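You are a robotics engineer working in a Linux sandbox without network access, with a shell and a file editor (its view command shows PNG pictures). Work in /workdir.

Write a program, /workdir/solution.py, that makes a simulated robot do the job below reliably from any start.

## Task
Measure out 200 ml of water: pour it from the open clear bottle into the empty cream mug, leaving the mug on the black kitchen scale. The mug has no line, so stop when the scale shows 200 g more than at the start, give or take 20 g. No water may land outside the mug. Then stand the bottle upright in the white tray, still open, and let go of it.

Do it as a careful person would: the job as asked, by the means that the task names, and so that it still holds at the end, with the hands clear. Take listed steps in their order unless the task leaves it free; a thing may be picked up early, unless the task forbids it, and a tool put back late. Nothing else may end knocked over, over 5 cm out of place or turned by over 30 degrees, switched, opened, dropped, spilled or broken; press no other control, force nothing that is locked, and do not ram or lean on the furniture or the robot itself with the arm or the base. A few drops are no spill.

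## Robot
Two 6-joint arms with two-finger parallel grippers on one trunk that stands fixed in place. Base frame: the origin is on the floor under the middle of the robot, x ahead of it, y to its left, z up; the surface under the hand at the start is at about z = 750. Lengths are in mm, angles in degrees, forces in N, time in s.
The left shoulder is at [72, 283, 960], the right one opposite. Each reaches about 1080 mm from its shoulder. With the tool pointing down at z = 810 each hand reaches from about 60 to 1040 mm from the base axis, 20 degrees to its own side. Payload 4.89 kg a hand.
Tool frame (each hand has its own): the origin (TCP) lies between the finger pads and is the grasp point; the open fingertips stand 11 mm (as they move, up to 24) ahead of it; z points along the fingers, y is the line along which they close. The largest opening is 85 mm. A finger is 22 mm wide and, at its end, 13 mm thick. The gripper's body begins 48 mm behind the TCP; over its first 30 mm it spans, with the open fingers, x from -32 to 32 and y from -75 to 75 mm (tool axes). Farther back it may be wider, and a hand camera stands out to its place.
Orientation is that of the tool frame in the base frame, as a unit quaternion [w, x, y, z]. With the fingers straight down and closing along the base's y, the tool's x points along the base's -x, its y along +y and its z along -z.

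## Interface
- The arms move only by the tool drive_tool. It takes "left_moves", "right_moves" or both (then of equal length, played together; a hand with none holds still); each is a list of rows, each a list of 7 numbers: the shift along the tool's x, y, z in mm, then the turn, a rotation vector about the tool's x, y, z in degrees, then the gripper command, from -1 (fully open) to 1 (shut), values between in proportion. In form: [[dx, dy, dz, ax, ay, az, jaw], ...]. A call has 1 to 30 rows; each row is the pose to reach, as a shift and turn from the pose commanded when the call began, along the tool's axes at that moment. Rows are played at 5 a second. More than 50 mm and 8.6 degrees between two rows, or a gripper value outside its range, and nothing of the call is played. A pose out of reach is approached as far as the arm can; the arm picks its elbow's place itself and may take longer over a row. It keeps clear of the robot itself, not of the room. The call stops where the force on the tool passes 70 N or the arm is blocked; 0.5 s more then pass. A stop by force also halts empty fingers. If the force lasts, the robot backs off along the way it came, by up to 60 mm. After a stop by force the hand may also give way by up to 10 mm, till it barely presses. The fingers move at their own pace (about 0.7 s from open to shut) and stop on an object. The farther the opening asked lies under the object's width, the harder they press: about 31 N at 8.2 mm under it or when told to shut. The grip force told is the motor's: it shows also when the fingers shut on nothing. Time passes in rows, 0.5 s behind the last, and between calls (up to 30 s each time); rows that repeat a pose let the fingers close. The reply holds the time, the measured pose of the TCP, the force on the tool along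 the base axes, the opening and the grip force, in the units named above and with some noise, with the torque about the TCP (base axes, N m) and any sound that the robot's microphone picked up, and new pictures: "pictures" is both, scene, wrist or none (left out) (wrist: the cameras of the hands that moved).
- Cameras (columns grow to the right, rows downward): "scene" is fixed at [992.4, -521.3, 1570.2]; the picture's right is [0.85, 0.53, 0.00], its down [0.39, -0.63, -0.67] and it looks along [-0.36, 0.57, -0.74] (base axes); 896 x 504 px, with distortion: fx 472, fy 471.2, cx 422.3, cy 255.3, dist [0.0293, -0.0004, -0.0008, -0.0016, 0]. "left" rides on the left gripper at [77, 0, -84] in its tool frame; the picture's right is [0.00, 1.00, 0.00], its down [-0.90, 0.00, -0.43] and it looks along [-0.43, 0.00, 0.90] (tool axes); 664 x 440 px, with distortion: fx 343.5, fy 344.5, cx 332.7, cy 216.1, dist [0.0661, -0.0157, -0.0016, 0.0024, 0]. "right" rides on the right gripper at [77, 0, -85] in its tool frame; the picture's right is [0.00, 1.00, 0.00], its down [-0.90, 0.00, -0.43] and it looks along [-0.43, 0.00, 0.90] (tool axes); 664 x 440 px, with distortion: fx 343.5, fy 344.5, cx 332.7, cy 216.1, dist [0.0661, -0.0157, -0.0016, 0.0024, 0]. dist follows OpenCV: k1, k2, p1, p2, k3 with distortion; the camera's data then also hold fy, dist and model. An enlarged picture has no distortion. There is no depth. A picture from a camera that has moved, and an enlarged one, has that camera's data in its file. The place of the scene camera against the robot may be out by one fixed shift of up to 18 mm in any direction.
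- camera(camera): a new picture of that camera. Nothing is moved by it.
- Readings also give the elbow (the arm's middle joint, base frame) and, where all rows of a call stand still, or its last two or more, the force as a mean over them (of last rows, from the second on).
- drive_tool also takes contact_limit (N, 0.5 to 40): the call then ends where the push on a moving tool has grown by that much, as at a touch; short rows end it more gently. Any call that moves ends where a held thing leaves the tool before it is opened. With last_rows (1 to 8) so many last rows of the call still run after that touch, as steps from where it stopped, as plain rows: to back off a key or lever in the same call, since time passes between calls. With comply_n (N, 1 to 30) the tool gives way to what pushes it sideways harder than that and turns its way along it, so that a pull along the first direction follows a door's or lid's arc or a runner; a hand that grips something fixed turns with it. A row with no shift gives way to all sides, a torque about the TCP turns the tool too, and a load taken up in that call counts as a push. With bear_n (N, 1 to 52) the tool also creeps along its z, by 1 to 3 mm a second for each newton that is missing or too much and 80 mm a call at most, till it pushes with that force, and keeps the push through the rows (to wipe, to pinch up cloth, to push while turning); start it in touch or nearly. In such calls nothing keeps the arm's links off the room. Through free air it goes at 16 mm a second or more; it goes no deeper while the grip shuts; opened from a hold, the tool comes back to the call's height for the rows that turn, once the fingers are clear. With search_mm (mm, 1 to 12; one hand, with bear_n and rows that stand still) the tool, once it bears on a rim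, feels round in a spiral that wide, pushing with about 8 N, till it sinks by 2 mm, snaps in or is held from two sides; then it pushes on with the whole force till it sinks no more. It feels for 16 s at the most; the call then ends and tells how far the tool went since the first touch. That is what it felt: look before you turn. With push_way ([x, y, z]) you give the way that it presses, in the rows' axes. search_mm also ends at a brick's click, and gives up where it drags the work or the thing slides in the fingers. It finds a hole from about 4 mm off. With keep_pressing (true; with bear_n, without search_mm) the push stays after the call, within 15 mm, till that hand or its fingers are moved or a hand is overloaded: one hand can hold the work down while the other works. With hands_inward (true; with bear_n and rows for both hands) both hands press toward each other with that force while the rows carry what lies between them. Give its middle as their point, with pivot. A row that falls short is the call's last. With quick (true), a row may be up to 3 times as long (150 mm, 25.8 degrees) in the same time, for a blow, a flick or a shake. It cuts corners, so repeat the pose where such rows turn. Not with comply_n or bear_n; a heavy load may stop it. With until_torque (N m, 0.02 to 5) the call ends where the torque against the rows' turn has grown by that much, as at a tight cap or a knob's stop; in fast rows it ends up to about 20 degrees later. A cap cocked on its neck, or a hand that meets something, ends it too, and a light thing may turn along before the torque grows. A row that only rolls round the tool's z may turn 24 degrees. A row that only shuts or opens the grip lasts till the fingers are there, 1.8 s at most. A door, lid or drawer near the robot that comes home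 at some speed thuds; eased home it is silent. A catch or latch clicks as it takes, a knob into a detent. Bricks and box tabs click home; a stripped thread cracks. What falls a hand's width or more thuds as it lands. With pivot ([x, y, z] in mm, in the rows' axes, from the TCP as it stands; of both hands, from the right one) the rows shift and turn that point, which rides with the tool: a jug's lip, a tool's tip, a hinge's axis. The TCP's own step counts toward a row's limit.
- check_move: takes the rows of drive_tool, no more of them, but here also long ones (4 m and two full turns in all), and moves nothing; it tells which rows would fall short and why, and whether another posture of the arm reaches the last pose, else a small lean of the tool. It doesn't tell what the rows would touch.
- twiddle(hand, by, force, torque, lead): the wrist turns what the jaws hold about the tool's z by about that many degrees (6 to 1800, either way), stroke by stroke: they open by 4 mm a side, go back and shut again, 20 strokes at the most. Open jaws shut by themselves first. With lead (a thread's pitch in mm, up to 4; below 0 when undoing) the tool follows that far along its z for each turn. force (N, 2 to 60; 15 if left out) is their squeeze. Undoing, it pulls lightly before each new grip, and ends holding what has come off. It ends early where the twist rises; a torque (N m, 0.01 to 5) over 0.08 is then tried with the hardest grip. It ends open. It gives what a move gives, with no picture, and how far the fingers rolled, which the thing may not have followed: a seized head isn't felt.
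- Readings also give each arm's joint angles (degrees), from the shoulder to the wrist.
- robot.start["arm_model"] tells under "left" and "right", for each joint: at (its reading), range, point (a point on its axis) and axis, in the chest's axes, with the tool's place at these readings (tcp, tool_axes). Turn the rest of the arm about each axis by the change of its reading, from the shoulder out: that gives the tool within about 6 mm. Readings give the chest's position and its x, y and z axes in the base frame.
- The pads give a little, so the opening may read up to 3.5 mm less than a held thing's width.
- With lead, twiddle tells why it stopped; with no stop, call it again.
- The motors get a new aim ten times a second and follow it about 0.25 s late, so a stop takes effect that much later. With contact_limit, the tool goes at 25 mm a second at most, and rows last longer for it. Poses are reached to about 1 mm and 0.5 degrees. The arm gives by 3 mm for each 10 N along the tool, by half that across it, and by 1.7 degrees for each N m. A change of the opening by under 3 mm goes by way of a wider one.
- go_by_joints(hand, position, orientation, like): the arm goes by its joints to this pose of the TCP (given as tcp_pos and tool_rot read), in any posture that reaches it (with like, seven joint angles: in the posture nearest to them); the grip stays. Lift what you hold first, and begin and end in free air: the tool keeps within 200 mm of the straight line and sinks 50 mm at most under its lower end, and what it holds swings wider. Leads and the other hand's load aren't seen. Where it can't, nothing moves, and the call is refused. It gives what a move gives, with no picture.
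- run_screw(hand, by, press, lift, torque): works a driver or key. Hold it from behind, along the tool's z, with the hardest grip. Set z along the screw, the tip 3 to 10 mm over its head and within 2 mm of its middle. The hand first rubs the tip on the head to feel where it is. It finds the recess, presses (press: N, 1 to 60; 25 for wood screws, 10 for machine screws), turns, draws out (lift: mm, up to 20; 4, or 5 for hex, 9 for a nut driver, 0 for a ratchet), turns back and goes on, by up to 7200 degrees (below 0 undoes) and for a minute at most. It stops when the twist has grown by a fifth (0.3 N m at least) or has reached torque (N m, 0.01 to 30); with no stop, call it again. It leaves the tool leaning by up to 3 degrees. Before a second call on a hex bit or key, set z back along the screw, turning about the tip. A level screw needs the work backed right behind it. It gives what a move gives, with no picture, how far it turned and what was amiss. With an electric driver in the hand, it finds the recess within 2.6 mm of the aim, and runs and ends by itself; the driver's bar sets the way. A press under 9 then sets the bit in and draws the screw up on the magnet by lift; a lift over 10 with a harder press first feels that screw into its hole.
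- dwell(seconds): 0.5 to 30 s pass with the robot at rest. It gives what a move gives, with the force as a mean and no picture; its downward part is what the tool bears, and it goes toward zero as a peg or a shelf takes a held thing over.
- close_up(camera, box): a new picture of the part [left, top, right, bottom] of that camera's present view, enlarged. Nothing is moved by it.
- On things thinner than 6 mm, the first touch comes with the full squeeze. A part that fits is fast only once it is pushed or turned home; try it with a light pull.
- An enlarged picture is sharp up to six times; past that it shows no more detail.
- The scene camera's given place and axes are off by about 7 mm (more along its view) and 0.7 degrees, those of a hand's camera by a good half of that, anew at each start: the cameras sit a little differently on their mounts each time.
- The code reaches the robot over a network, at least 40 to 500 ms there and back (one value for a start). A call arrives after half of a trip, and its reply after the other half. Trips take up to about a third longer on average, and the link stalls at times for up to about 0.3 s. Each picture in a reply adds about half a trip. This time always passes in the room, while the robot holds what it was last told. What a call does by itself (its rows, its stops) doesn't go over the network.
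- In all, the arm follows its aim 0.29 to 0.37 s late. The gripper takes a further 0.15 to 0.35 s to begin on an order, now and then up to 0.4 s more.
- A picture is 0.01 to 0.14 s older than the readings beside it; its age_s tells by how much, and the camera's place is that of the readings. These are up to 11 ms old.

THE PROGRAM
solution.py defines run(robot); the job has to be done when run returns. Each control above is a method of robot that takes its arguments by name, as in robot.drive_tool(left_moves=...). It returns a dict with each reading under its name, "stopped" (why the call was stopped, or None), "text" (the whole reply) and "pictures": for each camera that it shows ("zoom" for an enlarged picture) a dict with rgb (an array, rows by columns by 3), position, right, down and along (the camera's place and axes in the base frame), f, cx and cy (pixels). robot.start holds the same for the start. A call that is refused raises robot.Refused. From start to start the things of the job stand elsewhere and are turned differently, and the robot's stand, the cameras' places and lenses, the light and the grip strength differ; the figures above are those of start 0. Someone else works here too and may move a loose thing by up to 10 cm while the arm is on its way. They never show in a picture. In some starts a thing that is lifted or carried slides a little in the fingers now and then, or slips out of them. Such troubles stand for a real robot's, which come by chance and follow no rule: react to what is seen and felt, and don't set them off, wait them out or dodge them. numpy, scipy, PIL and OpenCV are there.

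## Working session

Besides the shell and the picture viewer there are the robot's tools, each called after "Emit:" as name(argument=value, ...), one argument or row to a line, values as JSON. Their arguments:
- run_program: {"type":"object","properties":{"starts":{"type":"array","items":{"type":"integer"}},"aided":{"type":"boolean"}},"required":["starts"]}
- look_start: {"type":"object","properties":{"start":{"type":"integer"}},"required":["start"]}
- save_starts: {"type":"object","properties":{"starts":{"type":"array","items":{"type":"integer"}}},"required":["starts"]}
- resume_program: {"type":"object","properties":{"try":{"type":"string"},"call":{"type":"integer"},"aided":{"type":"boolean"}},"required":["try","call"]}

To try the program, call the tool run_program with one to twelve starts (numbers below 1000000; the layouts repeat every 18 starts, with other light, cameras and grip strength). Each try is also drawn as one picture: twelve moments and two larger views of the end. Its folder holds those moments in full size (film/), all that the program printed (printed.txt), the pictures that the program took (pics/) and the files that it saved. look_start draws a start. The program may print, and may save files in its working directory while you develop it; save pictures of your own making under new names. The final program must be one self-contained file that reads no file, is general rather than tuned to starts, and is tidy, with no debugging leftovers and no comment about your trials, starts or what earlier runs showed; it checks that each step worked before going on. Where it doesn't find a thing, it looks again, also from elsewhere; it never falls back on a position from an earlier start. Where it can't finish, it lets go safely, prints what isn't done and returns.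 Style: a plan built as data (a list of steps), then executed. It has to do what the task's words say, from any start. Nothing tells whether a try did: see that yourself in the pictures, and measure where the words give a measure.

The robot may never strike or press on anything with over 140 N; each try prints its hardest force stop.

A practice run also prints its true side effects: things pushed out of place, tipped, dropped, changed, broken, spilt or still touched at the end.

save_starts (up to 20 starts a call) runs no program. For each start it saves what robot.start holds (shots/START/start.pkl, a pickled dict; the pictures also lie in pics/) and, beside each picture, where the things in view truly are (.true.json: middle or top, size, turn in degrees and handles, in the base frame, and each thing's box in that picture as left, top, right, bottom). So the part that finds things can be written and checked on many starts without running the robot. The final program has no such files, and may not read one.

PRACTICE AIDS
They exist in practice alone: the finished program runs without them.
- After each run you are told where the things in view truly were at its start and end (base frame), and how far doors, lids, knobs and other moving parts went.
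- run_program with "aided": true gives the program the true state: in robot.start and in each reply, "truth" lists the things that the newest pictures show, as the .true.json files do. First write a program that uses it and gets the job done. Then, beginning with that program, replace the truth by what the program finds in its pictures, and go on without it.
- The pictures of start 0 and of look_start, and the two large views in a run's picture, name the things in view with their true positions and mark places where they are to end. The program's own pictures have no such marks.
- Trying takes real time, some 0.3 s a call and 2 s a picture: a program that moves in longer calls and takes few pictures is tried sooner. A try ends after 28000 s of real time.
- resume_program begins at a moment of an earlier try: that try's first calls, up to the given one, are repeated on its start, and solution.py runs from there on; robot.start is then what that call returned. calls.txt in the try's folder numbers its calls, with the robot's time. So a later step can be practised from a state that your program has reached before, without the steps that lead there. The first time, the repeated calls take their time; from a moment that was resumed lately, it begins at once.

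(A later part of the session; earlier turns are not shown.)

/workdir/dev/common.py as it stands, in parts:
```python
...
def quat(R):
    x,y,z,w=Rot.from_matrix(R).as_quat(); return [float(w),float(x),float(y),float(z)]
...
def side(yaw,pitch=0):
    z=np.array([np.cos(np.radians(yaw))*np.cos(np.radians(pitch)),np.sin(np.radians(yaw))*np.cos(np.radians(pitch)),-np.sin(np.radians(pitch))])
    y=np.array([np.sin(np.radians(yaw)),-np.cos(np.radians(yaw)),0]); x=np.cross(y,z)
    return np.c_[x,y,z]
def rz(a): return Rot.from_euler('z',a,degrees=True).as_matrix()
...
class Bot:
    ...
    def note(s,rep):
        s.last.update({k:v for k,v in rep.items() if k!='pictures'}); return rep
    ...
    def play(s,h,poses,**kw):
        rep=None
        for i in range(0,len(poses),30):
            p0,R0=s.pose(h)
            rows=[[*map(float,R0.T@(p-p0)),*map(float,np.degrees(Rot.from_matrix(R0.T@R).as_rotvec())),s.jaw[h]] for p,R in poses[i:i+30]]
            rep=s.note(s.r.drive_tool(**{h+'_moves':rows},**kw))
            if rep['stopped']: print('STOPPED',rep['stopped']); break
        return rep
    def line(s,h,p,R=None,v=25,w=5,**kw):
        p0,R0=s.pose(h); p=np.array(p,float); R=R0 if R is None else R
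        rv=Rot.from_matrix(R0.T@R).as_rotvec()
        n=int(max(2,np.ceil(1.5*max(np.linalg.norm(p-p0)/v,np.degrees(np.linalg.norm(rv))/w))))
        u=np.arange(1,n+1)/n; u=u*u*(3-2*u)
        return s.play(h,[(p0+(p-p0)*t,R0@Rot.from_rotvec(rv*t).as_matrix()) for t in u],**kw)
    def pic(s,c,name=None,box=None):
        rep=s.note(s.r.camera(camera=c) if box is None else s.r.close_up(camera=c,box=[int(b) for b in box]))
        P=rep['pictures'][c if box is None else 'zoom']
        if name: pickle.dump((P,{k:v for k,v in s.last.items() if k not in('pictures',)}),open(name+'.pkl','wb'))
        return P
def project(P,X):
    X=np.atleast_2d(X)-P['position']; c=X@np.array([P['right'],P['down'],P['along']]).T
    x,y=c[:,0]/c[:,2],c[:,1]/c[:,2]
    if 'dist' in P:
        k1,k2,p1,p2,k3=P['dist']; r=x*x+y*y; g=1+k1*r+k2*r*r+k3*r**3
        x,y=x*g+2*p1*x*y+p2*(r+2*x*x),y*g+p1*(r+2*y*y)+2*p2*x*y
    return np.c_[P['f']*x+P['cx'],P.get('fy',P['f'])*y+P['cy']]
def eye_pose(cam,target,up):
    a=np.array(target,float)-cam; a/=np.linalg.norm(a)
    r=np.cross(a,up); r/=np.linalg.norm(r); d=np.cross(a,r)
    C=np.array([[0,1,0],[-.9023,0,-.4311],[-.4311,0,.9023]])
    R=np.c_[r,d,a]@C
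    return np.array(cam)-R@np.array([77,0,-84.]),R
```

```bash
cd /workdir/runs/002_start1; ls -R . | head -60; cut -c1-400 printed.txt | grep -v "^chest\|_elbow" | head -60; cat calls.txt | cut -c1-200
```

```text
.:
calls.txt
eye1.pkl
eye1z.pkl
film
film.png
pics
printed.txt
side1.pkl
side1z.pkl
side1zz.pkl
side2.pkl
side3.pkl
solution.py

./film:
00_0s.png
01_0s.png
02_8s.png
03_8s.png
04_8s.png
05_8s.png
06_13s.png
07_13s.png
08_13s.png
09_13s.png
10_17s.png
11_17s.png

./pics:
000_left.json
000_left.png
000_right.json
000_right.png
000_scene.json
000_scene.png
004_right.json
004_right.png
005_zoom.json
005_zoom.png
006_zoom.json
006_zoom.png
008_left.json
008_left.png
009_zoom.json
009_zoom.png
010_scene.json
010_scene.png
012_right.json
012_right.png
014_right.json
014_right.png
clock: 4.6
left_tcp_pos: [557.0, 247.8, 1129.3]
left_tool_rot: [0.0, 0.0, 1.0, 0.0]
left_force: [0.7, 0.6, 0.2]
left_ft_torque: [0.02, -0.01, 0.0]
left_width: 85.3
left_gripper_force: 0.1
left_joint angles: [4.3, 2.3, 0.0, 89.7, 92.0, 90.0, 4.3]
right_tcp_pos: [560.5, -249.9, 1129.8]
right_tool_rot: [-0.002, 0.866, 0.002, 0.499]
right_force: [0.0, 0.6, 0.3]
right_ft_torque: [0.03, -0.03, -0.01]
right_width: 85.0
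right_gripper_force: 0.0
right_joint angles: [6.6, -4.1, 0.0, 100.9, -23.4, -95.4, 3.3]
clock: 7.9
left_tcp_pos: [556.9, 247.9, 1129.4]
left_tool_rot: [0.0, 0.0, 1.0, 0.0]
left_force: [0.4, -0.3, 0.0]
left_ft_torque: [-0.03, -0.01, -0.01]
left_width: 85.3
left_gripper_force: 0.1
left_joint angles: [4.3, 2.3, 0.0, 89.7, 92.0, 90.0, 4.3]
right_tcp_pos: [737.1, -87.3, 930.2]
right_tool_rot: [-0.119, 0.697, 0.122, 0.696]
right_force: [-0.3, 0.3, 0.2]
right_ft_torque: [0.02, -0.02, 0.01]
right_width: 85.0
right_gripper_force: 0.0
right_joint angles: [14.1, 32.7, 0.0, 104.3, 46.9, -84.5, -0.3]
right joints allow a turn about the tool's z of: [170.0, -170.0]
{'position': array([ 657.6, -115.2, 1006.7]), 'right': array([ 0.3358, -0.9419,  0.0039]), 'down': array([-0.4074, -0.149 , -0.9011]), 'along': array([ 0.8493,  0.301 , -0.4337]), 'f': 468.5, 'cx': 334.5, 'cy': 286.4, 'age_s': 0.024, 'rgb': (441, 664, 3)}
1.36 times; it has an f, cx and cy of its own
[ 733.98310339  352.24842039 1022.77708881] [[-0.99992381  0.         -0.01203607]
 [ 0.00676801  0.8269265  -0.56226718]
 [ 0.00995295 -0.56231002 -0.8268635 ]]
clock: 11.8
left_tcp_pos: [733.3, 352.1, 1022.9]
left_tool_rot: [-0.007, 0.002, 0.956, -0.293]
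left_force: [0.2, -0.2, 0.4]
left_ft_torque: [0.0, 0.03, 0.01]
left_width: 85.3
left_gripper_force: 0.1
left_joint angles: [-17.1, 26.4, 0.0, 77.9, 92.2, 57.9, -20.7]
right_tcp_pos: [737.1, -87.6, 930.5]
right_tool_rot: [-0.119, 0.697, 0.123, 0.696]
right_force: [0.0, -0.3, 0.2]
right_ft_torque: [0.01, 0.06, 0.02]
right_width: 85.0
right_gripper_force: 0.0
right_joint angles: [14.1, 32.7, 0.0, 104.3, 46.8, -84.5, -0.3]
left joints allow a turn about the tool's z of: [150.0, -190.0]
4.96 times; it has an f, cx and cy of its own
clock: 14.7
left_tcp_pos: [733.2, 352.3, 1023.0]
left_tool_rot: [-0.006, 0.001, 0.956, -0.292]
left_force: [0.3, 0.0, 0.7]
left_ft_torque: [-0.02, -0.01, -0.03]
left_width: 85.3
left_gripper_force: 0.0
1 4.6 s go_by_joints
2 7.9 s drive_tool
3 8.1 s camera
4 8.6 s close_up
5 9.0 s close_up
6 11.8 s drive_tool
7 12.1 s camera
8 12.5 s close_up
9 12.9 s camera
10 14.7 s drive_tool
11 15.0 s camera
12 16.4 s drive_tool
13 16.6 s camera
```

View /workdir/runs/002_start1/film.png

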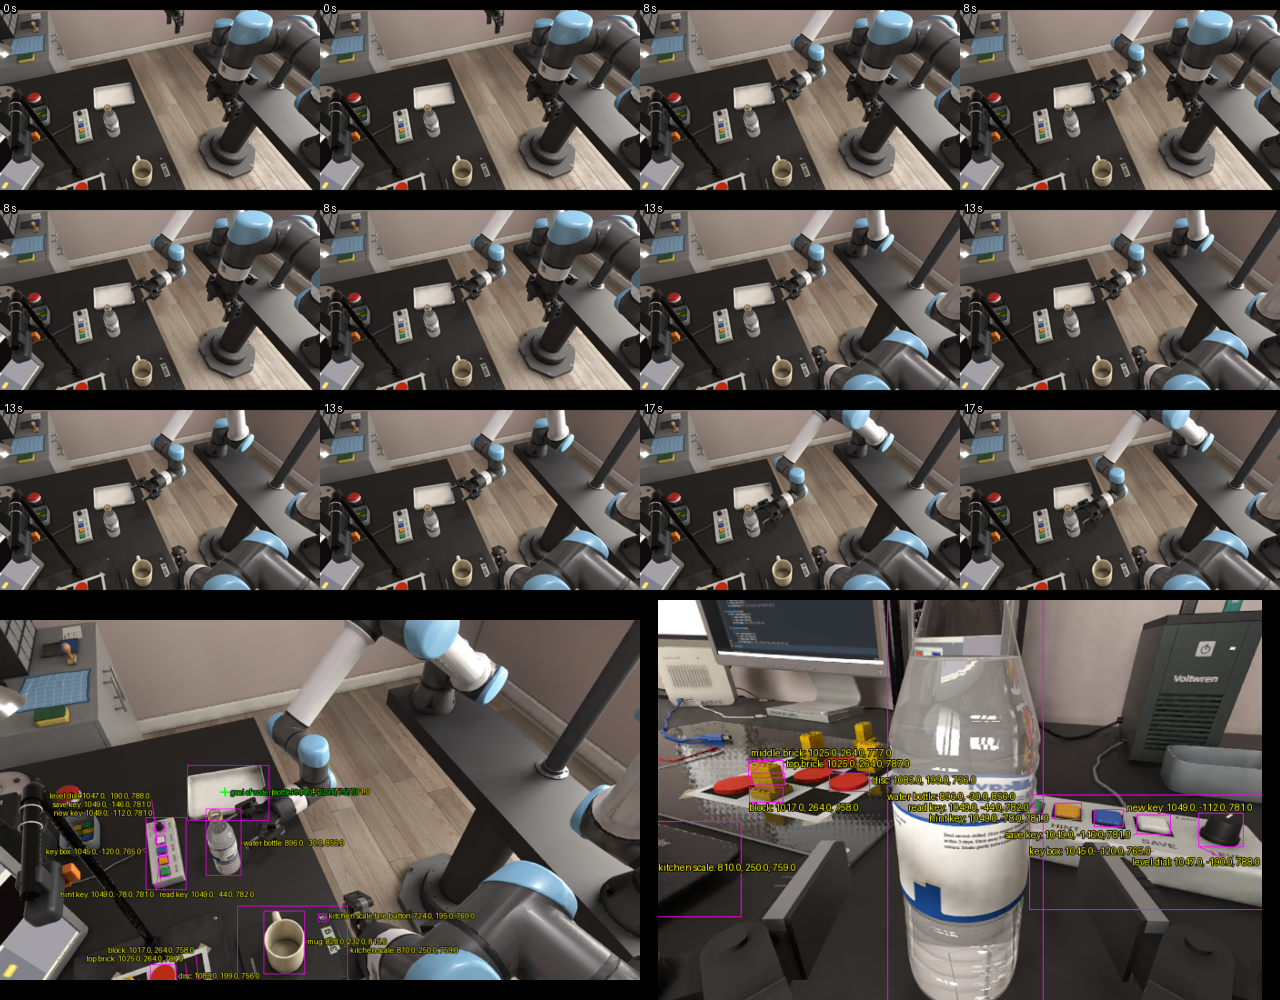

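```bash
cd /workdir; cat > dev/mont.py <<'E'
import sys,cv2,numpy as np
out=sys.argv[1]; cols=int(sys.argv[2]); W=int(sys.argv[3]); fs=sys.argv[4:]
ims=[]
for f in fs:
    im=cv2.imread(f); H=int(W*440/664)
    s=min(W/im.shape[1],H/im.shape[0]); im=cv2.resize(im,None,fx=s,fy=s,interpolation=cv2.INTER_AREA)
    c=np.zeros((H,W,3),np.uint8); c[:im.shape[0],:im.shape[1]]=im[:H,:W]
    cv2.putText(c,'/'.join(f.split('/')[-3:])[-34:],(3,12),0,.4,(0,255,255),1); ims.append(c)
while len(ims)%cols: ims.append(np.zeros_like(ims[0]))
cv2.imwrite(out,np.vstack([np.hstack(ims[i:i+cols]) for i in range(0,len(ims),cols)]))
E
R=runs/002_start1/pics; python3 dev/mont.py pics/m.png 2 664 $R/004_right.png $R/005_zoom.png $R/006_zoom.png $R/008_left.png $R/009_zoom.png $R/012_right.png
```

```text
(no output)
```

View /workdir/pics/m.png

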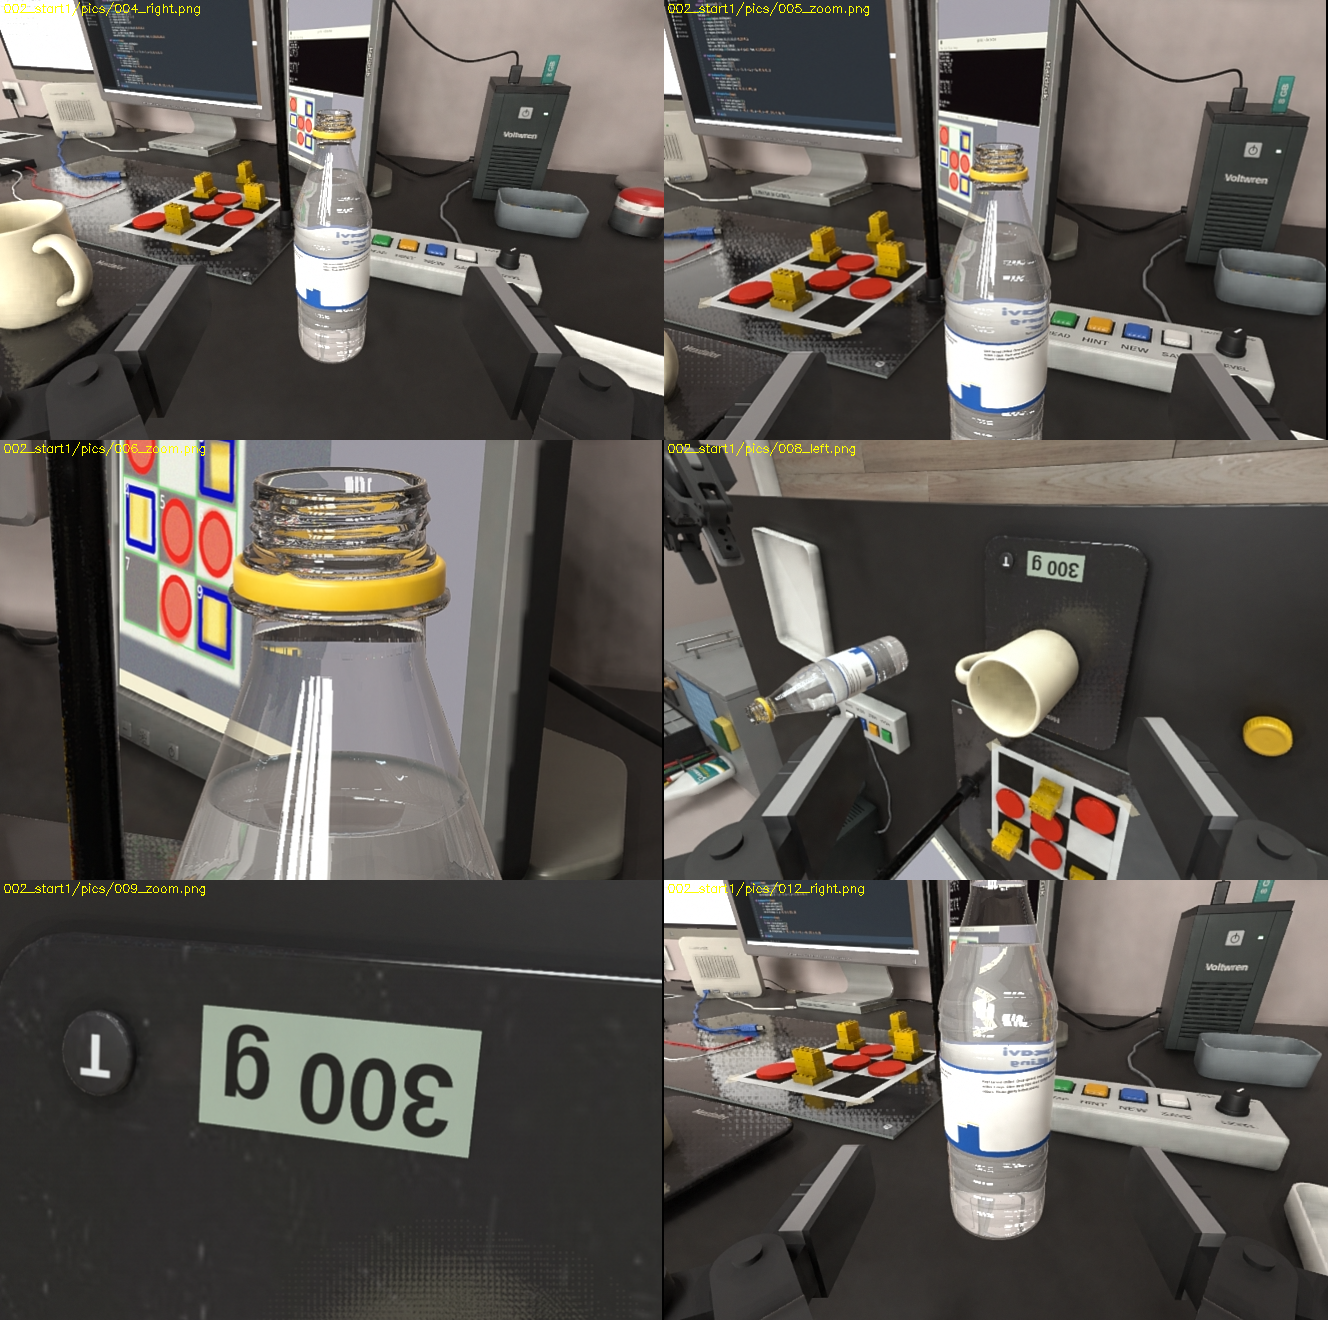

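```bash
cd /workdir; cat > dev/prof.py <<'E'
import sys; sys.path.insert(0,'dev')
from common import *
R='runs/002_start1/'
out=[]
for n in ['side1','side2','side3','side1zz']:
    P,_=pickle.load(open(R+n+'.pkl','rb'))
    B=np.array([896,-30,0.]); d=B-P['position']; d[2]=0; d/=np.linalg.norm(d); e=np.array([d[1],-d[0],0])
    S=5; u=np.arange(-40*S,40*S)/S; z=975-np.arange(0,240*S)/S
    U,Z=np.meshgrid(u,z); X=B+U[...,None]*e+Z[...,None]*np.array([0,0,1.])
    uv=project(P,X.reshape(-1,3)).reshape(*U.shape,2).astype(np.float32)
    im=cv2.remap(np.ascontiguousarray(P['rgb'][...,::-1]),uv[...,0],uv[...,1],cv2.INTER_CUBIC)
    for zz in range(750,975,10):
        r=int((975-zz)*S); cv2.line(im,(0,r),(25,r),(0,255,0),1);cv2.line(im,(375,r),(400,r),(0,255,0),1); cv2.putText(im,str(zz-750),(0,r-2),0,.4,(0,255,0),1)
        for uu in range(-30,31,10): cv2.circle(im,((uu+40)*S,r),1,(0,0,255),-1)
    out.append(im)
cv2.imwrite('pics/m.png',np.hstack(out))
E
python3 dev/prof.py
```

```text
(no output)
```

View /workdir/pics/m.png

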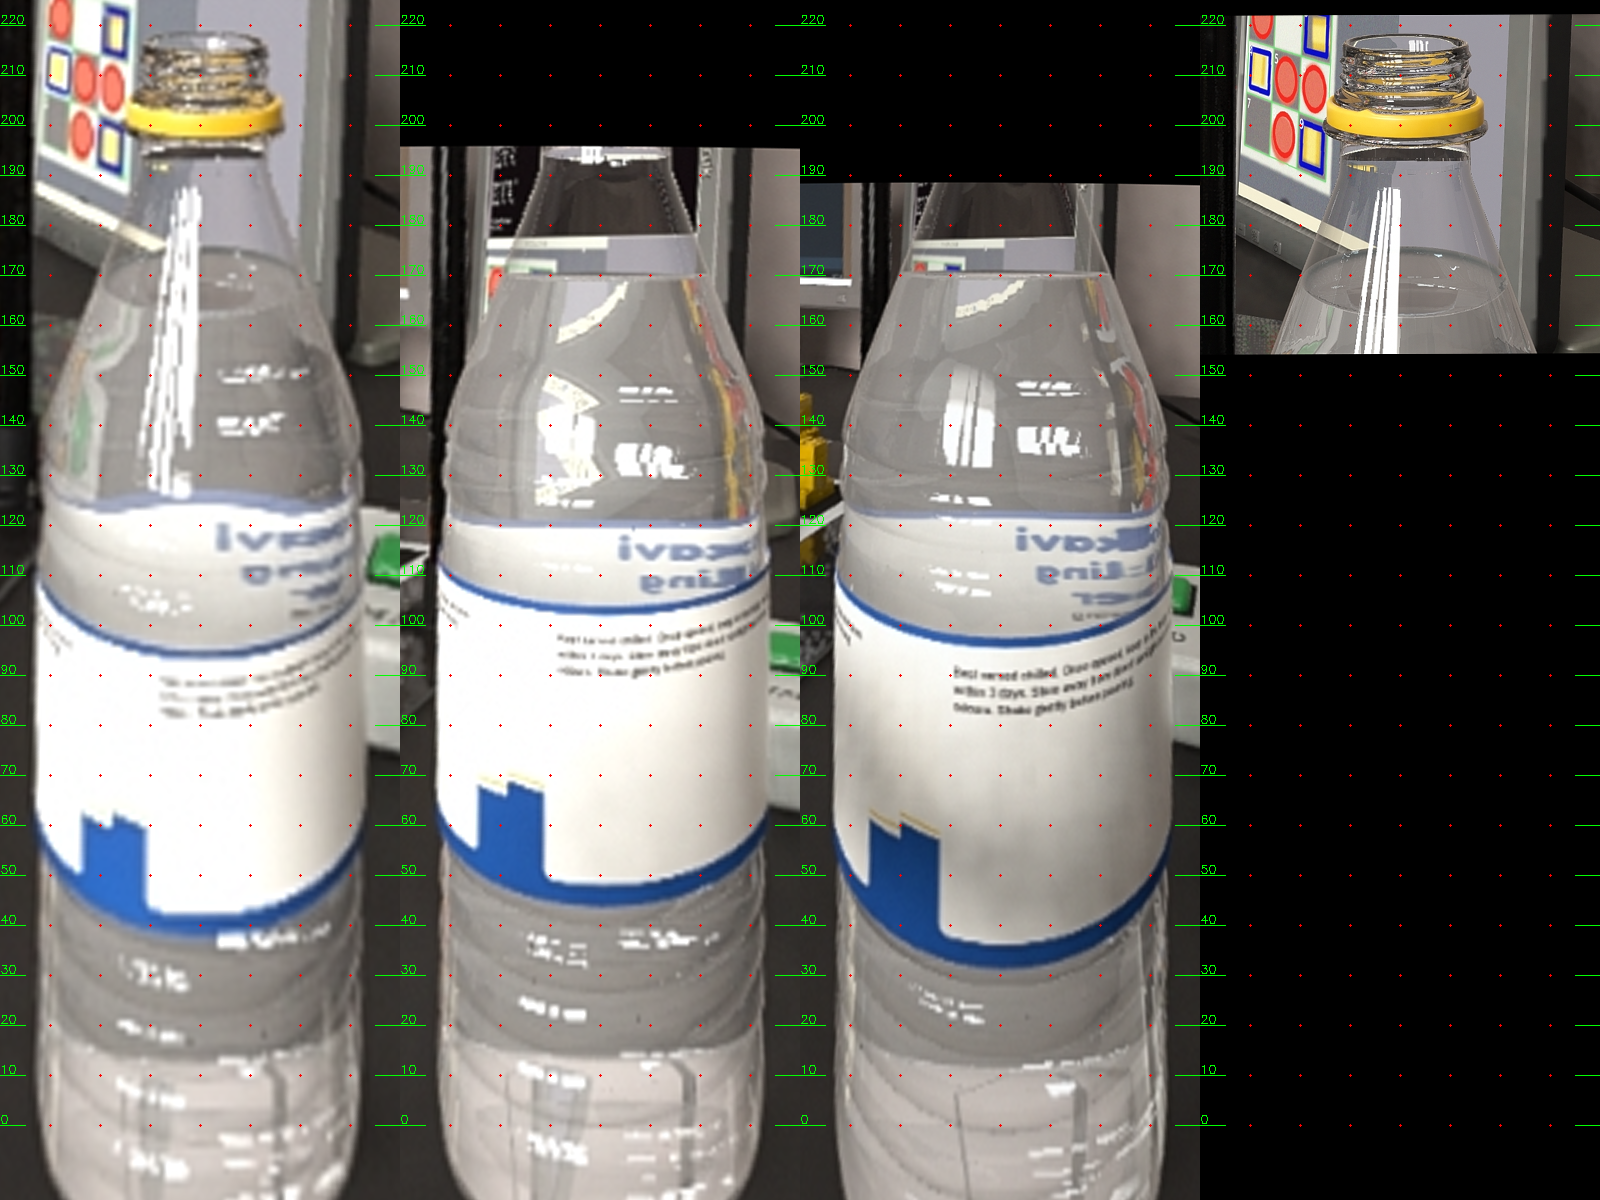

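```bash
cd /workdir; cat > dev/vol.py <<'E'
import numpy as np,sys,pickle
sys.path.insert(0,'dev')
from common import *
H=np.array([0,3,8,138,148,158,168,178,188,193,213.]); Rr=np.array([24,29,31.3,31.3,29,25,20.5,16.5,12.7,11.3,11.])
z=np.arange(0.25,213,.5); r=np.interp(z,H,Rr)
print('total',(np.pi*r*r).sum()*.5/1000,'to167',(np.pi*r*r)[z<167].sum()*.5/1000)
def kept(th,head=0):
    t=np.radians(th)
    # x toward lip side; height = z cos - x sin
    lev=213*np.cos(t)-11*np.sin(t)+head
    x0=np.clip((z*np.cos(t)-lev)/np.sin(t)/r,-1,1)
    return (r*r*(np.arccos(x0)-x0*np.sqrt(1-x0*x0))).sum()*.5/1000
for th in list(range(30,76,5))+list(range(76,96,1)): print(th,[round(kept(th,h)) for h in (0,2,4,6,10)])
P=pickle.load(open('shots/0/start.pkl','rb'))['pictures']['scene']
def ray(P,u,v):
    d=P['along']+P['right']*(u-P['cx'])/P['f']+P['down']*(v-P['cy'])/P['f']; return d
d=ray(P,618,343); print('pole',P['position']+d*(755-P['position'][2])/d[2])
for u,v in [(243,503),(602,57)]:
    d=ray(P,u,v); print('edge',P['position']+d*(750-P['position'][2])/d[2])
E
python3 dev/vol.py
```

```text
total 516.4684476693157 to167 487.5144304127528
30 [514, 515, 516, 516, 516]
35 [513, 514, 515, 516, 516]
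40 [513, 514, 515, 515, 516]
45 [512, 513, 514, 515, 516]
50 [511, 513, 514, 515, 516]
55 [510, 511, 513, 514, 515]
60 [505, 509, 511, 513, 515]
65 [494, 500, 505, 509, 514]
70 [475, 483, 491, 498, 509]
75 [439, 451, 463, 474, 492]
76 [428, 442, 455, 467, 487]
77 [416, 431, 445, 458, 481]
78 [402, 418, 434, 448, 473]
79 [384, 403, 420, 436, 465]
80 [365, 385, 404, 422, 454]
81 [344, 365, 385, 405, 440]
82 [322, 344, 365, 385, 424]
83 [300, 321, 343, 364, 405]
84 [277, 298, 321, 342, 385]
85 [253, 275, 297, 320, 363]
86 [229, 251, 274, 296, 341]
87 [206, 228, 250, 273, 318]
88 [182, 204, 226, 249, 294]
89 [159, 181, 203, 225, 271]
90 [137, 158, 179, 201, 247]
91 [115, 135, 156, 178, 223]
92 [95, 114, 134, 155, 200]
93 [75, 93, 113, 133, 177]
94 [58, 74, 93, 112, 154]
95 [42, 57, 74, 93, 133]
pole [1056.78541981  111.20468371  755.        ]
edge [ 638.72467812 -493.30483265  750.        ]
edge [ 637.61338657 1325.74415629  750.        ]
```

```bash
cd /workdir; cat > dev/e2.py <<'E'
def run(robot):
    b=Bot(robot)
    T={t['name']:t for t in robot.start['truth']}
    def upd():
        T.update({t['name']:t for t in b.last['truth']})
    def st(tag):
        upd(); t=T['water bottle']
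        print(tag,b.last['clock'],b.last['right_tcp_pos'],b.last['right_force'],b.last['right_ft_torque'],b.last['right_width'],b.last['right_gripper_force'],t['centre'],t['tilt'],{k:v for k,v in t.items() if k not in('name','centre','size','yaw','tilt','foot_top_z')},[l for l in b.last['text'].split('\n') if 'sound' in l])
    B=np.array(T['water bottle']['centre']); M=np.array(T['mug']['centre'])
    R=side(20); z=R[:,2]
    p=np.array([560,-250,1130.])
    rep=b.note(robot.go_by_joints(hand='right',position=list(p),orientation=quat(side(0,30)),like=[10,0,0,110,20,-90,0]))
    g=np.array([B[0],B[1],850.])
    m=np.array([M[0],M[1]+18,863.])
    p,RL=eye_pose(m+[-170,150,230],m+[-30,-20,-20],[-1,0,0])
    b.line('left',p,RL,v=40,w=7)
    b.line('right',g-z*120+[0,0,40],R,v=40,w=7)
    b.pic('right');upd();B=np.array(T['water bottle']['centre']);g=np.array([B[0],B[1],850.])
    b.line('right',g-z*60,R,v=40,w=7)
    b.pic('right');upd();B=np.array(T['water bottle']['centre']);g=np.array([B[0],B[1],850.])
    b.line('right',g+z*4,R,v=15,w=7); st('at')
    b.note(robot.dwell(seconds=1)); st('empty')
    b.pic('right','pregrip')
    b.jaw['right']=1
    b.play('right',[b.pose('right')]*2); st('shut')
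    b.pic('right','grip'); st('pic')
    b.line('right',g+z*4+[0,0,35],R,v=10); 
    b.note(robot.dwell(seconds=1)); st('lifted')
    b.pic('right','lift'); st('pic')
    b.pic('left'); upd()
    M=np.array(T['mug']['centre']); rim=np.array([M[0],M[1]+18,863.])
    R=side(28); u=-R[:,1]; z=R[:,2]
    def pose(th):
        t=np.radians(th)
        Rt=R@rz(-th)
        lip=np.array([113,-11.5,-4.])
        off=Rt@lip
        uu=np.interp(th,[0,55,100],[-120,-14,-14])
        p=rim+u*uu+[0,0,27]-off
        p[2]=max(p[2],np.interp(th,[0,55],[885,872]))
        return p,Rt
    b.line('right',*pose(0),v=15,w=3); st('beside')
    b.pic('left','p0')
    b.play('right',[pose(t) for t in np.linspace(0,55,21)[1:]]); st('55')
    P=b.pic('left','p55'); b.pic('scene'); b.pic('right','r55')
    d=project(P,[m[0]-104,m[1],768])[0]; dbox=[d[0]-60,d[1]-40,d[0]+60,d[1]+40]
    d=project(P,rim+[0,0,10])[0]; lbox=[d[0]-90,d[1]-60,d[0]+90,d[1]+60]
    th=55
    for k,t in enumerate([58,61,64,66,68,70,72,74,75,76,77,78,79,80,80,80,80,80,80,80,81,81.5,82,82.5,83,83,83,83,83,83,83,83,83]):
        if t!=th: b.play('right',[pose(x) for x in np.linspace(th,t,3)[1:]])
        th=t
        b.pic('left',f'd{k:02d}',dbox)
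        Rm=b.pose('right')[1]
        st(f'd{k:02d} {t} {np.degrees(np.arccos(Rm[2,0])):.2f}')
        if k in (4,7,10,13,19,24): b.pic('left',f'l{k:02d}',lbox)
    b.play('right',[pose(t) for t in np.linspace(th,55,11)[1:]]); st('back')
    b.pic('left','d90',dbox)
    b.play('right',[pose(t) for t in np.linspace(55,0,21)[1:]]); st('up')
    b.note(robot.dwell(seconds=1)); st('after')
    b.pic('left','d91',dbox); b.pic('left','p91')
    b.pic('scene'); upd()
    t=np.array(T['piece tray']['centre']); R=side(5); z=R[:,2]
    b.line('right',b.pose('right')[0]+[0,0,15],v=15)
    b.line('right',np.array([t[0],t[1],895])+4*z,R,v=20); st('over')
    b.line('right',np.array([t[0],t[1],866])+4*z,R,v=15); st('low')
    rep=b.line('right',np.array([t[0],t[1],846])+4*z,R,v=2.5,contact_limit=4); st('down'); print(rep['text'])
    b.jaw['right']=-1
    b.play('right',[b.pose('right')]*2); st('open')
    b.line('right',b.pose('right')[0]-z*130,v=20)
    b.pic('right','end'); st('end')
E
cat dev/common.py dev/e2.py > solution.py
```

```text
(no output)
```

Emit:
run_program(
  starts=[1],
  aided=true,
)

```text
start 1: the program ran to its end; ended at 106 s after 94 calls; force stops 0; side effects: none; picture: runs/003_start1/film.png
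truly, at the start (base frame, mm): water bottle middle [896.0, -30.0, 856.0], turned 80.0 degrees; mug middle [828.0, 232.0, 815.0], turned -90.0 degrees; piece tray middle [844.0, -279.0, 761.0], turned -97.0 degrees; kitchen scale tare button middle [724.0, 195.0, 769.0], slid to -0.0 (shut 0.0, open 2.0); kitchen scale middle [810.0, 250.0, 759.0], turned -90.0 degrees
truly, at the end (base frame, mm): water bottle middle [844.0, -280.0, 860.0], turned 66.0 degrees; mug middle [828.0, 232.0, 815.0], turned -90.0 degrees; piece tray middle [844.0, -279.0, 761.0], turned -97.0 degrees; kitchen scale middle [810.0, 250.0, 759.0], turned -90.0 degrees; kitchen scale tare button middle [724.0, 195.0, 769.0], slid to -0.0 (shut 0.0, open 2.0); lid middle [850.0, 450.0, 756.0], turned -90.0 degrees; level dial middle [1047.0, -190.0, 788.0], turned to 0.0 degrees (shut 0.0, open 70.0); save key middle [1049.0, -146.0, 781.0], slid to -0.0 (shut 0.0, open 2.0); key box middle [1045.0, -120.0, 765.0], turned -90.0 degrees; new key middle [1049.0, -112.0, 781.0], slid to -0.0 (shut 0.0, open 2.0); top brick middle [1025.0, 264.0, 787.0], turned -92.0 degrees; middle brick middle [1025.0, 264.0, 777.0], turned -92.0 degrees; lower brick middle [1025.0, 264.0, 768.0], turned -92.0 degrees; block middle [1017.0, 264.0, 758.0], turned -92.0 degrees; disc middle [1028.0, 323.0, 756.0], turned -40.0 degrees; hint key middle [1049.0, -78.0, 781.0], slid to -0.0 (shut 0.0, open 2.0)
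truly, parts that move: kitchen scale tare button slides from 0 (shut) to 2 (open) mm: -0 at the start, -0 to -0 on the way, -0 at the end; camera shutter slides from 0 (shut) to 22 (open) mm: 22 at the start, 22 to 22 on the way, 22 at the end; hint key slides from 0 (shut) to 2 (open) mm: -0 at the start, -0 to -0 on the way, -0 at the end; read key slides from 0 (shut) to 2 (open) mm: -0 at the start, -0 to -0 on the way, -0 at the end; new key slides from 0 (shut) to 2 (open) mm: -0 at the start, -0 to -0 on the way, -0 at the end; save key slides from 0 (shut) to 2 (open) mm: -0 at the start, -0 to -0 on the way, -0 at the end; level dial turns from 0 (shut) to 70 (open) degrees: 0 at the start, 0 to 0 on the way, 0 at the end
0.02] 60.8 22.4 [885.0, 142.0, 889.0] 83 {} []
d29 83 82.65 72.2 [891.7, 138.8, 887.8] [0.2, 0.3, -3.1] [0.05, 0.01, -0.02] 60.8 22.4 [885.0, 142.0, 889.0] 83 {} []
d30 83 82.65 72.2 [891.7, 138.8, 887.8] [0.2, 0.3, -3.1] [0.05, 0.01, -0.02] 60.8 22.4 [885.0, 142.0, 889.0] 83 {} []
d31 83 82.65 72.2 [891.7, 138.8, 887.8] [0.2, 0.3, -3.1] [0.05, 0.01, -0.02] 60.8 22.4 [885.0, 142.0, 889.0] 83 {} []
d32 83 82.65 72.2 [891.7, 138.8, 887.8] [0.2, 0.3, -3.1] [0.05, 0.01, -0.02] 60.8 22.4 [885.0, 142.0, 889.0] 83 {} []
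back 79.2 [884.3, 153.3, 871.9] [0.9, 1.2, -3.9] [0.1, 0.04, -0.04] 60.8 22.6 [878.0, 156.0, 875.0] 55 {} []
up 84.5 [893.1, 135.0, 885.4] [-0.1, -0.9, -4.1] [0.06, -0.04, 0.0] 60.8 22.3 [890.0, 133.0, 891.0] 0 {} []
after 86.3 [893.2, 135.0, 885.2] [-0.9, 0.2, -2.8] [0.02, -0.01, -0.01] 60.8 22.2 [890.0, 133.0, 891.0] 0 {} []
over 96.9 [848.2, -280.3, 894.8] [0.1, -0.8, -4.1] [0.0, -0.02, -0.01] 60.8 22.4 [844.0, -281.0, 901.0] 0 {} []
low 98.4 [848.2, -278.6, 865.5] [0.0, 0.6, -2.9] [-0.03, -0.02, 0.01] 60.8 22.3 [844.0, -279.0, 872.0] 0 {} []
STOPPED stopped in row 9 (right hand): the force on the tool changed by as much as was asked; the commanded pose now lies on the row's line, as far along as the tool got
down 100.9 [848.6, -279.0, 854.4] [0.7, -0.4, -2.4] [0.0, -0.01, -0.01] 60.8 22.6 [844.0, -279.0, 861.0] 1 {} []
clock: 100.9
left_tcp_pos: [734.2, 353.2, 1022.9]
left_tool_rot: [-0.004, 0.001, 0.955, -0.296]
left_force: [0.1, 0.7, 0.4]
left_ft_torque: [0.0, -0.03, 0.0]
left_width: 85.3
left_gripper_force: 0.0
left_joint angles: [-17.3, 26.4, 0.0, 78.0, 92.3, 57.6, -20.9]
left_elbow: [241.5, 470.2, 1341.0]
right_tcp_pos: [848.6, -279.0, 854.4]
right_tool_rot: [-0.029, 0.709, 0.034, 0.704]
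right_force: [0.7, -0.4, -2.4]
right_ft_torque: [0.0, -0.01, -0.01]
right_width: 60.8
right_gripper_force: 22.6
right_joint angles: [-1.5, 44.8, 0.0, 96.5, 51.0, -83.5, -0.4]
right_elbow: [357.7, -420.0, 1261.6]
right joints allow a turn about the tool's z of: [170.0, -170.0]
chest position: [0.2, 0.1, 960.1]
chest axes: [[1.0, 0.0, -0.0001], [0.0, 1.0, 0.0], [0.0001, 0.0, 1.0]]
stopped in row 9 (right hand): the force on the tool changed by as much as was asked; the commanded pose now lies on the row's line, as far along as the tool got
open 102.8 [848.6, -279.0, 854.4] [-0.3, 0.3, 0.6] [-0.03, -0.01, 0.06] 85.4 0.1 [844.0, -280.0, 860.0] 0 {} []
end 105.6 [719.4, -290.2, 854.0] [-0.1, 0.1, -0.6] [0.0, 0.0, -0.05] 85.4 0.1 [844.0, -280.0, 860.0] 0 {} []
```

```bash
cd /workdir/runs/003_start1; cut -c1-200 printed.txt | head -48; cat calls.txt | awk '{printf "%s %s %s; ", $1,$2,$4}'; cd /workdir; cat > dev/pk2png.py <<'E'
import sys,pickle,cv2,numpy as np
out=sys.argv[1]; cols=int(sys.argv[2]); W=int(sys.argv[3]); ims=[]
for f in sys.argv[4:]:
    im=np.ascontiguousarray(pickle.load(open(f,'rb'))[0]['rgb'][...,::-1]); H=int(W*440/664)
    if f.split('/')[-1][0]=='d': im=cv2.rotate(im,cv2.ROTATE_180)
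    s=min(W/im.shape[1],H/im.shape[0]); im=cv2.resize(im,None,fx=s,fy=s,interpolation=cv2.INTER_AREA)
    c=np.zeros((H,W,3),np.uint8); c[:im.shape[0],:im.shape[1]]=im[:H,:W]
    cv2.putText(c,f.split('/')[-1][:-4],(3,12),0,.45,(0,255,255),1); ims.append(c)
while len(ims)%cols: ims.append(np.zeros_like(ims[0]))
cv2.imwrite(out,np.vstack([np.hstack(ims[i:i+cols]) for i in range(0,len(ims),cols)]))
E
python3 dev/pk2png.py pics/m.png 7 180 runs/003_start1/d*.pkl; python3 dev/pk2png.py pics/m2.png 3 560 runs/003_start1/{l04,l07,l10,l13,l19,l24,p0,p55,p91,pregrip,lift,r55}.pkl
```

```text
at 15.7 [900.0, -27.2, 849.9] [0.3, -0.5, -0.6] [0.02, 0.0, -0.01] 85.0 0.0 [896.0, -30.0, 856.0] 0 {} []
empty 17.4 [899.9, -27.3, 850.0] [0.7, 0.2, -0.4] [0.0, -0.03, 0.0] 85.0 0.1 [896.0, -30.0, 856.0] 0 {} []
shut 20.3 [900.0, -27.8, 850.3] [-0.3, -0.5, 0.4] [0.07, -0.01, 0.02] 61.0 22.8 [896.0, -29.0, 857.0] 0 {} []
pic 20.3 [900.0, -27.8, 850.3] [-0.3, -0.5, 0.4] [0.07, -0.01, 0.02] 61.0 22.8 [896.0, -29.0, 857.0] 0 {} []
lifted 24.6 [899.6, -27.7, 884.5] [0.0, -0.8, -3.9] [0.01, 0.0, -0.01] 61.0 22.7 [896.0, -29.0, 891.0] 0 {} []
pic 24.6 [899.6, -27.7, 884.5] [0.0, -0.8, -3.9] [0.01, 0.0, -0.01] 61.0 22.7 [896.0, -29.0, 891.0] 0 {} []
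beside 29.6 [893.6, 135.1, 886.0] [0.6, 0.4, -5.4] [-0.01, 0.0, 0.01] 61.0 22.8 [890.0, 133.0, 892.0] 0 {} []
55 34.9 [884.3, 152.3, 870.8] [0.5, 0.4, -4.8] [0.1, 0.0, 0.02] 61.0 22.9 [878.0, 155.0, 875.0] 55 {} []
d00 58 57.79 37.4 [886.7, 149.1, 872.4] [0.2, -0.2, -4.4] [0.06, 0.02, 0.01] 61.0 22.7 [881.0, 152.0, 876.0] 58 {} []
d01 61 61.16 39.1 [886.9, 147.1, 872.0] [0.0, 0.2, -4.4] [0.1, 0.0, -0.02] 61.2 22.7 [881.0, 150.0, 875.0] 61 {} []
d02 64 63.77 40.8 [887.8, 145.5, 872.1] [0.2, 0.3, -4.9] [0.06, -0.02, -0.01] 61.2 22.6 [882.0, 149.0, 875.0] 64 {} []
d03 66 65.93 42.5 [888.7, 144.4, 872.1] [-0.6, 0.3, -5.3] [0.06, 0.03, 0.0] 61.2 22.2 [882.0, 147.0, 875.0] 66 {} []
d04 68 68.37 44.1 [889.5, 143.1, 872.1] [-0.1, 0.8, -4.2] [0.09, 0.04, -0.02] 61.2 22.7 [883.0, 146.0, 874.0] 68 {} []
d05 70 69.77 46.2 [889.6, 143.1, 872.2] [-0.8, -0.4, -4.3] [0.08, 0.04, -0.01] 61.2 22.8 [883.0, 146.0, 874.0] 70 {} []
d06 72 72.32 47.9 [889.7, 140.7, 871.4] [0.7, 0.9, -5.2] [0.07, -0.01, 0.01] 61.2 22.6 [883.0, 144.0, 873.0] 72 {} []
d07 74 73.95 49.5 [891.2, 141.0, 872.4] [0.0, 0.0, -4.7] [0.1, 0.03, 0.03] 61.2 22.7 [885.0, 144.0, 874.0] 74 {} []
d08 75 74.65 51.6 [891.2, 140.3, 871.6] [-0.2, 0.7, -4.2] [0.1, 0.0, -0.05] 61.2 22.7 [885.0, 144.0, 873.0] 75 {} []
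d09 76 76.04 53.3 [890.4, 140.5, 873.8] [0.4, 0.3, -4.5] [0.08, 0.02, -0.01] 61.2 22.4 [884.0, 144.0, 875.0] 76 {} []
d10 77 77.01 55.0 [891.3, 140.3, 876.4] [0.5, -0.5, -4.1] [0.09, 0.02, 0.02] 61.2 22.8 [885.0, 144.0, 878.0] 77 {} []
d11 78 78.14 57.1 [890.8, 138.4, 877.9] [-0.4, 0.1, -4.2] [0.06, 0.02, -0.01] 61.2 22.6 [884.0, 142.0, 879.0] 78 {} []
d12 79 79.23 58.8 [891.0, 140.8, 880.0] [0.3, 0.1, -4.6] [0.07, 0.04, -0.01] 61.2 22.8 [884.0, 144.0, 881.0] 79 {} []
d13 80 79.86 60.4 [891.3, 139.4, 881.6] [0.0, 0.7, -3.2] [0.08, 0.02, 0.02] 61.2 22.7 [885.0, 143.0, 883.0] 80 {} []
d14 80 79.86 60.4 [891.3, 139.4, 881.6] [0.0, 0.7, -3.2] [0.08, 0.02, 0.02] 61.2 22.7 [885.0, 143.0, 883.0] 80 {} []
d15 80 79.86 60.4 [891.3, 139.4, 881.6] [0.0, 0.7, -3.2] [0.08, 0.02, 0.02] 61.2 22.7 [885.0, 143.0, 883.0] 80 {} []
d16 80 79.86 60.4 [891.3, 139.4, 881.6] [0.0, 0.7, -3.2] [0.08, 0.02, 0.02] 61.2 22.7 [885.0, 143.0, 883.0] 80 {} []
d17 80 79.86 60.4 [891.3, 139.4, 881.6] [0.0, 0.7, -3.2] [0.08, 0.02, 0.02] 61.2 22.7 [885.0, 143.0, 883.0] 80 {} []
d18 80 79.86 60.4 [891.3, 139.4, 881.6] [0.0, 0.7, -3.2] [0.08, 0.02, 0.02] 61.2 22.7 [885.0, 143.0, 883.0] 80 {} []
d19 80 79.86 60.4 [891.3, 139.4, 881.6] [0.0, 0.7, -3.2] [0.08, 0.02, 0.02] 61.2 22.7 [885.0, 143.0, 883.0] 80 {} []
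d20 81 80.76 65.4 [891.6, 139.5, 883.0] [-0.4, 0.5, -3.3] [0.1, 0.02, 0.01] 61.2 22.6 [885.0, 143.0, 884.0] 81 {} []
d21 81.5 81.83 67.1 [891.9, 139.6, 885.0] [-0.2, -0.2, -2.2] [0.07, 0.02, 0.02] 61.2 22.6 [885.0, 143.0, 886.0] 82 {} []
d22 82 81.82 68.8 [890.7, 138.8, 886.4] [0.3, 0.5, -4.2] [0.07, 0.06, -0.04] 61.2 23.1 [884.0, 142.0, 887.0] 82 {} []
d23 82.5 82.65 70.5 [890.9, 139.0, 886.1] [-1.0, 1.2, -4.4] [0.06, 0.01, 0.02] 61.2 22.8 [884.0, 143.0, 887.0] 83 {} []
d24 83 82.65 72.2 [891.7, 138.8, 887.8] [0.2, 0.3, -3.1] [0.05, 0.01, -0.02] 60.8 22.4 [885.0, 142.0, 889.0] 83 {} []
d25 83 82.65 72.2 [891.7, 138.8, 887.8] [0.2, 0.3, -3.1] [0.05, 0.01, -0.02] 60.8 22.4 [885.0, 142.0, 889.0] 83 {} []
d26 83 82.65 72.2 [891.7, 138.8, 887.8] [0.2, 0.3, -3.1] [0.05, 0.01, -0.02] 60.8 22.4 [885.0, 142.0, 889.0] 83 {} []
d27 83 82.65 72.2 [891.7, 138.8, 887.8] [0.2, 0.3, -3.1] [0.05, 0.01, -0.02] 60.8 22.4 [885.0, 142.0, 889.0] 83 {} []
d28 83 82.65 72.2 [891.7, 138.8, 887.8] [0.2, 0.3, -3.1] [0.05, 0.01, -0.02] 60.8 22.4 [885.0, 142.0, 889.0] 83 {} []
d29 83 82.65 72.2 [891.7, 138.8, 887.8] [0.2, 0.3, -3.1] [0.05, 0.01, -0.02] 60.8 22.4 [885.0, 142.0, 889.0] 83 {} []
d30 83 82.65 72.2 [891.7, 138.8, 887.8] [0.2, 0.3, -3.1] [0.05, 0.01, -0.02] 60.8 22.4 [885.0, 142.0, 889.0] 83 {} []
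d31 83 82.65 72.2 [891.7, 138.8, 887.8] [0.2, 0.3, -3.1] [0.05, 0.01, -0.02] 60.8 22.4 [885.0, 142.0, 889.0] 83 {} []
d32 83 82.65 72.2 [891.7, 138.8, 887.8] [0.2, 0.3, -3.1] [0.05, 0.01, -0.02] 60.8 22.4 [885.0, 142.0, 889.0] 83 {} []
back 79.2 [884.3, 153.3, 871.9] [0.9, 1.2, -3.9] [0.1, 0.04, -0.04] 60.8 22.6 [878.0, 156.0, 875.0] 55 {} []
up 84.5 [893.1, 135.0, 885.4] [-0.1, -0.9, -4.1] [0.06, -0.04, 0.0] 60.8 22.3 [890.0, 133.0, 891.0] 0 {} []
after 86.3 [893.2, 135.0, 885.2] [-0.9, 0.2, -2.8] [0.02, -0.01, -0.01] 60.8 22.2 [890.0, 133.0, 891.0] 0 {} []
over 96.9 [848.2, -280.3, 894.8] [0.1, -0.8, -4.1] [0.0, -0.02, -0.01] 60.8 22.4 [844.0, -281.0, 901.0] 0 {} []
low 98.4 [848.2, -278.6, 865.5] [0.0, 0.6, -2.9] [-0.03, -0.02, 0.01] 60.8 22.3 [844.0, -279.0, 872.0] 0 {} []
STOPPED stopped in row 9 (right hand): the force on the tool changed by as much as was asked; the commanded pose now lies on the row's line, as far along as the tool got
down 100.9 [848.6, -279.0, 854.4] [0.7, -0.4, -2.4] [0.0, -0.01, -0.01] 60.8 22.6 [844.0, -279.0, 861.0] 1 {} []
1 4.6 go_by_joints; 2 7.3 drive_tool; 3 11.1 drive_tool; 4 11.4 camera; 5 13.0 drive_tool; 6 13.3 camera; 7 15.7 drive_tool; 8 17.4 dwell; 9 17.7 camera; 10 20.3 drive_tool; 11 20.6 camera; 12 22.8 drive_tool; 13 24.6 dwell; 14 24.8 camera; 15 25.2 camera; 16 29.6 drive_tool; 17 29.9 camera; 18 34.9 drive_tool; 19 35.2 camera; 20 35.6 camera; 21 36.0 camera; 22 37.4 drive_tool; 23 37.7 close_up; 24 39.1 drive_tool; 25 39.4 close_up; 26 40.8 drive_tool; 27 41.0 close_up; 28 42.5 drive_tool; 29 42.7 close_up; 30 44.1 drive_tool; 31 44.4 close_up; 32 44.8 close_up; 33 46.2 drive_tool; 34 46.5 close_up; 35 47.9 drive_tool; 36 48.1 close_up; 37 49.5 drive_tool; 38 49.8 close_up; 39 50.2 close_up; 40 51.6 drive_tool; 41 51.9 close_up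; 42 53.3 drive_tool; 43 53.6 close_up; 44 55.0 drive_tool; 45 55.3 close_up; 46 55.7 close_up; 47 57.1 drive_tool; 48 57.4 close_up; 49 58.8 drive_tool; 50 59.0 close_up; 51 60.4 drive_tool; 52 60.7 close_up; 53 61.1 close_up; 54 61.5 close_up; 55 62.0 close_up; 56 62.4 close_up; 57 62.8 close_up; 58 63.2 close_up; 59 63.6 close_up; 60 64.0 close_up; 61 65.4 drive_tool; 62 65.7 close_up; 63 67.1 drive_tool; 64 67.4 close_up; 65 68.8 drive_tool; 66 69.1 close_up; 67 70.5 drive_tool; 68 70.8 close_up; 69 72.2 drive_tool; 70 72.4 close_up; 71 72.9 close_up; 72 73.3 close_up; 73 73.7 close_up; 74 74.1 close_up; 75 74.5 close_up; 76 75.0 close_up; 77 75.4 close_up; 78 75.8 close_up; 79 76.2 close_up; 80 79.2 drive_tool; 81 79.5 close_up; 82 84.5 drive_tool; 83 86.3 dwell; 84 86.5 close_up; 85 87.0 camera; 86 87.4 camera; 87 88.8 drive_tool; 88 95.7 drive_tool; 89 96.9 drive_tool; 90 98.4 drive_tool; 91 100.9 drive_tool; 92 102.8 drive_tool; 93 105.6 drive_tool; 94 105.9 camera; 
```

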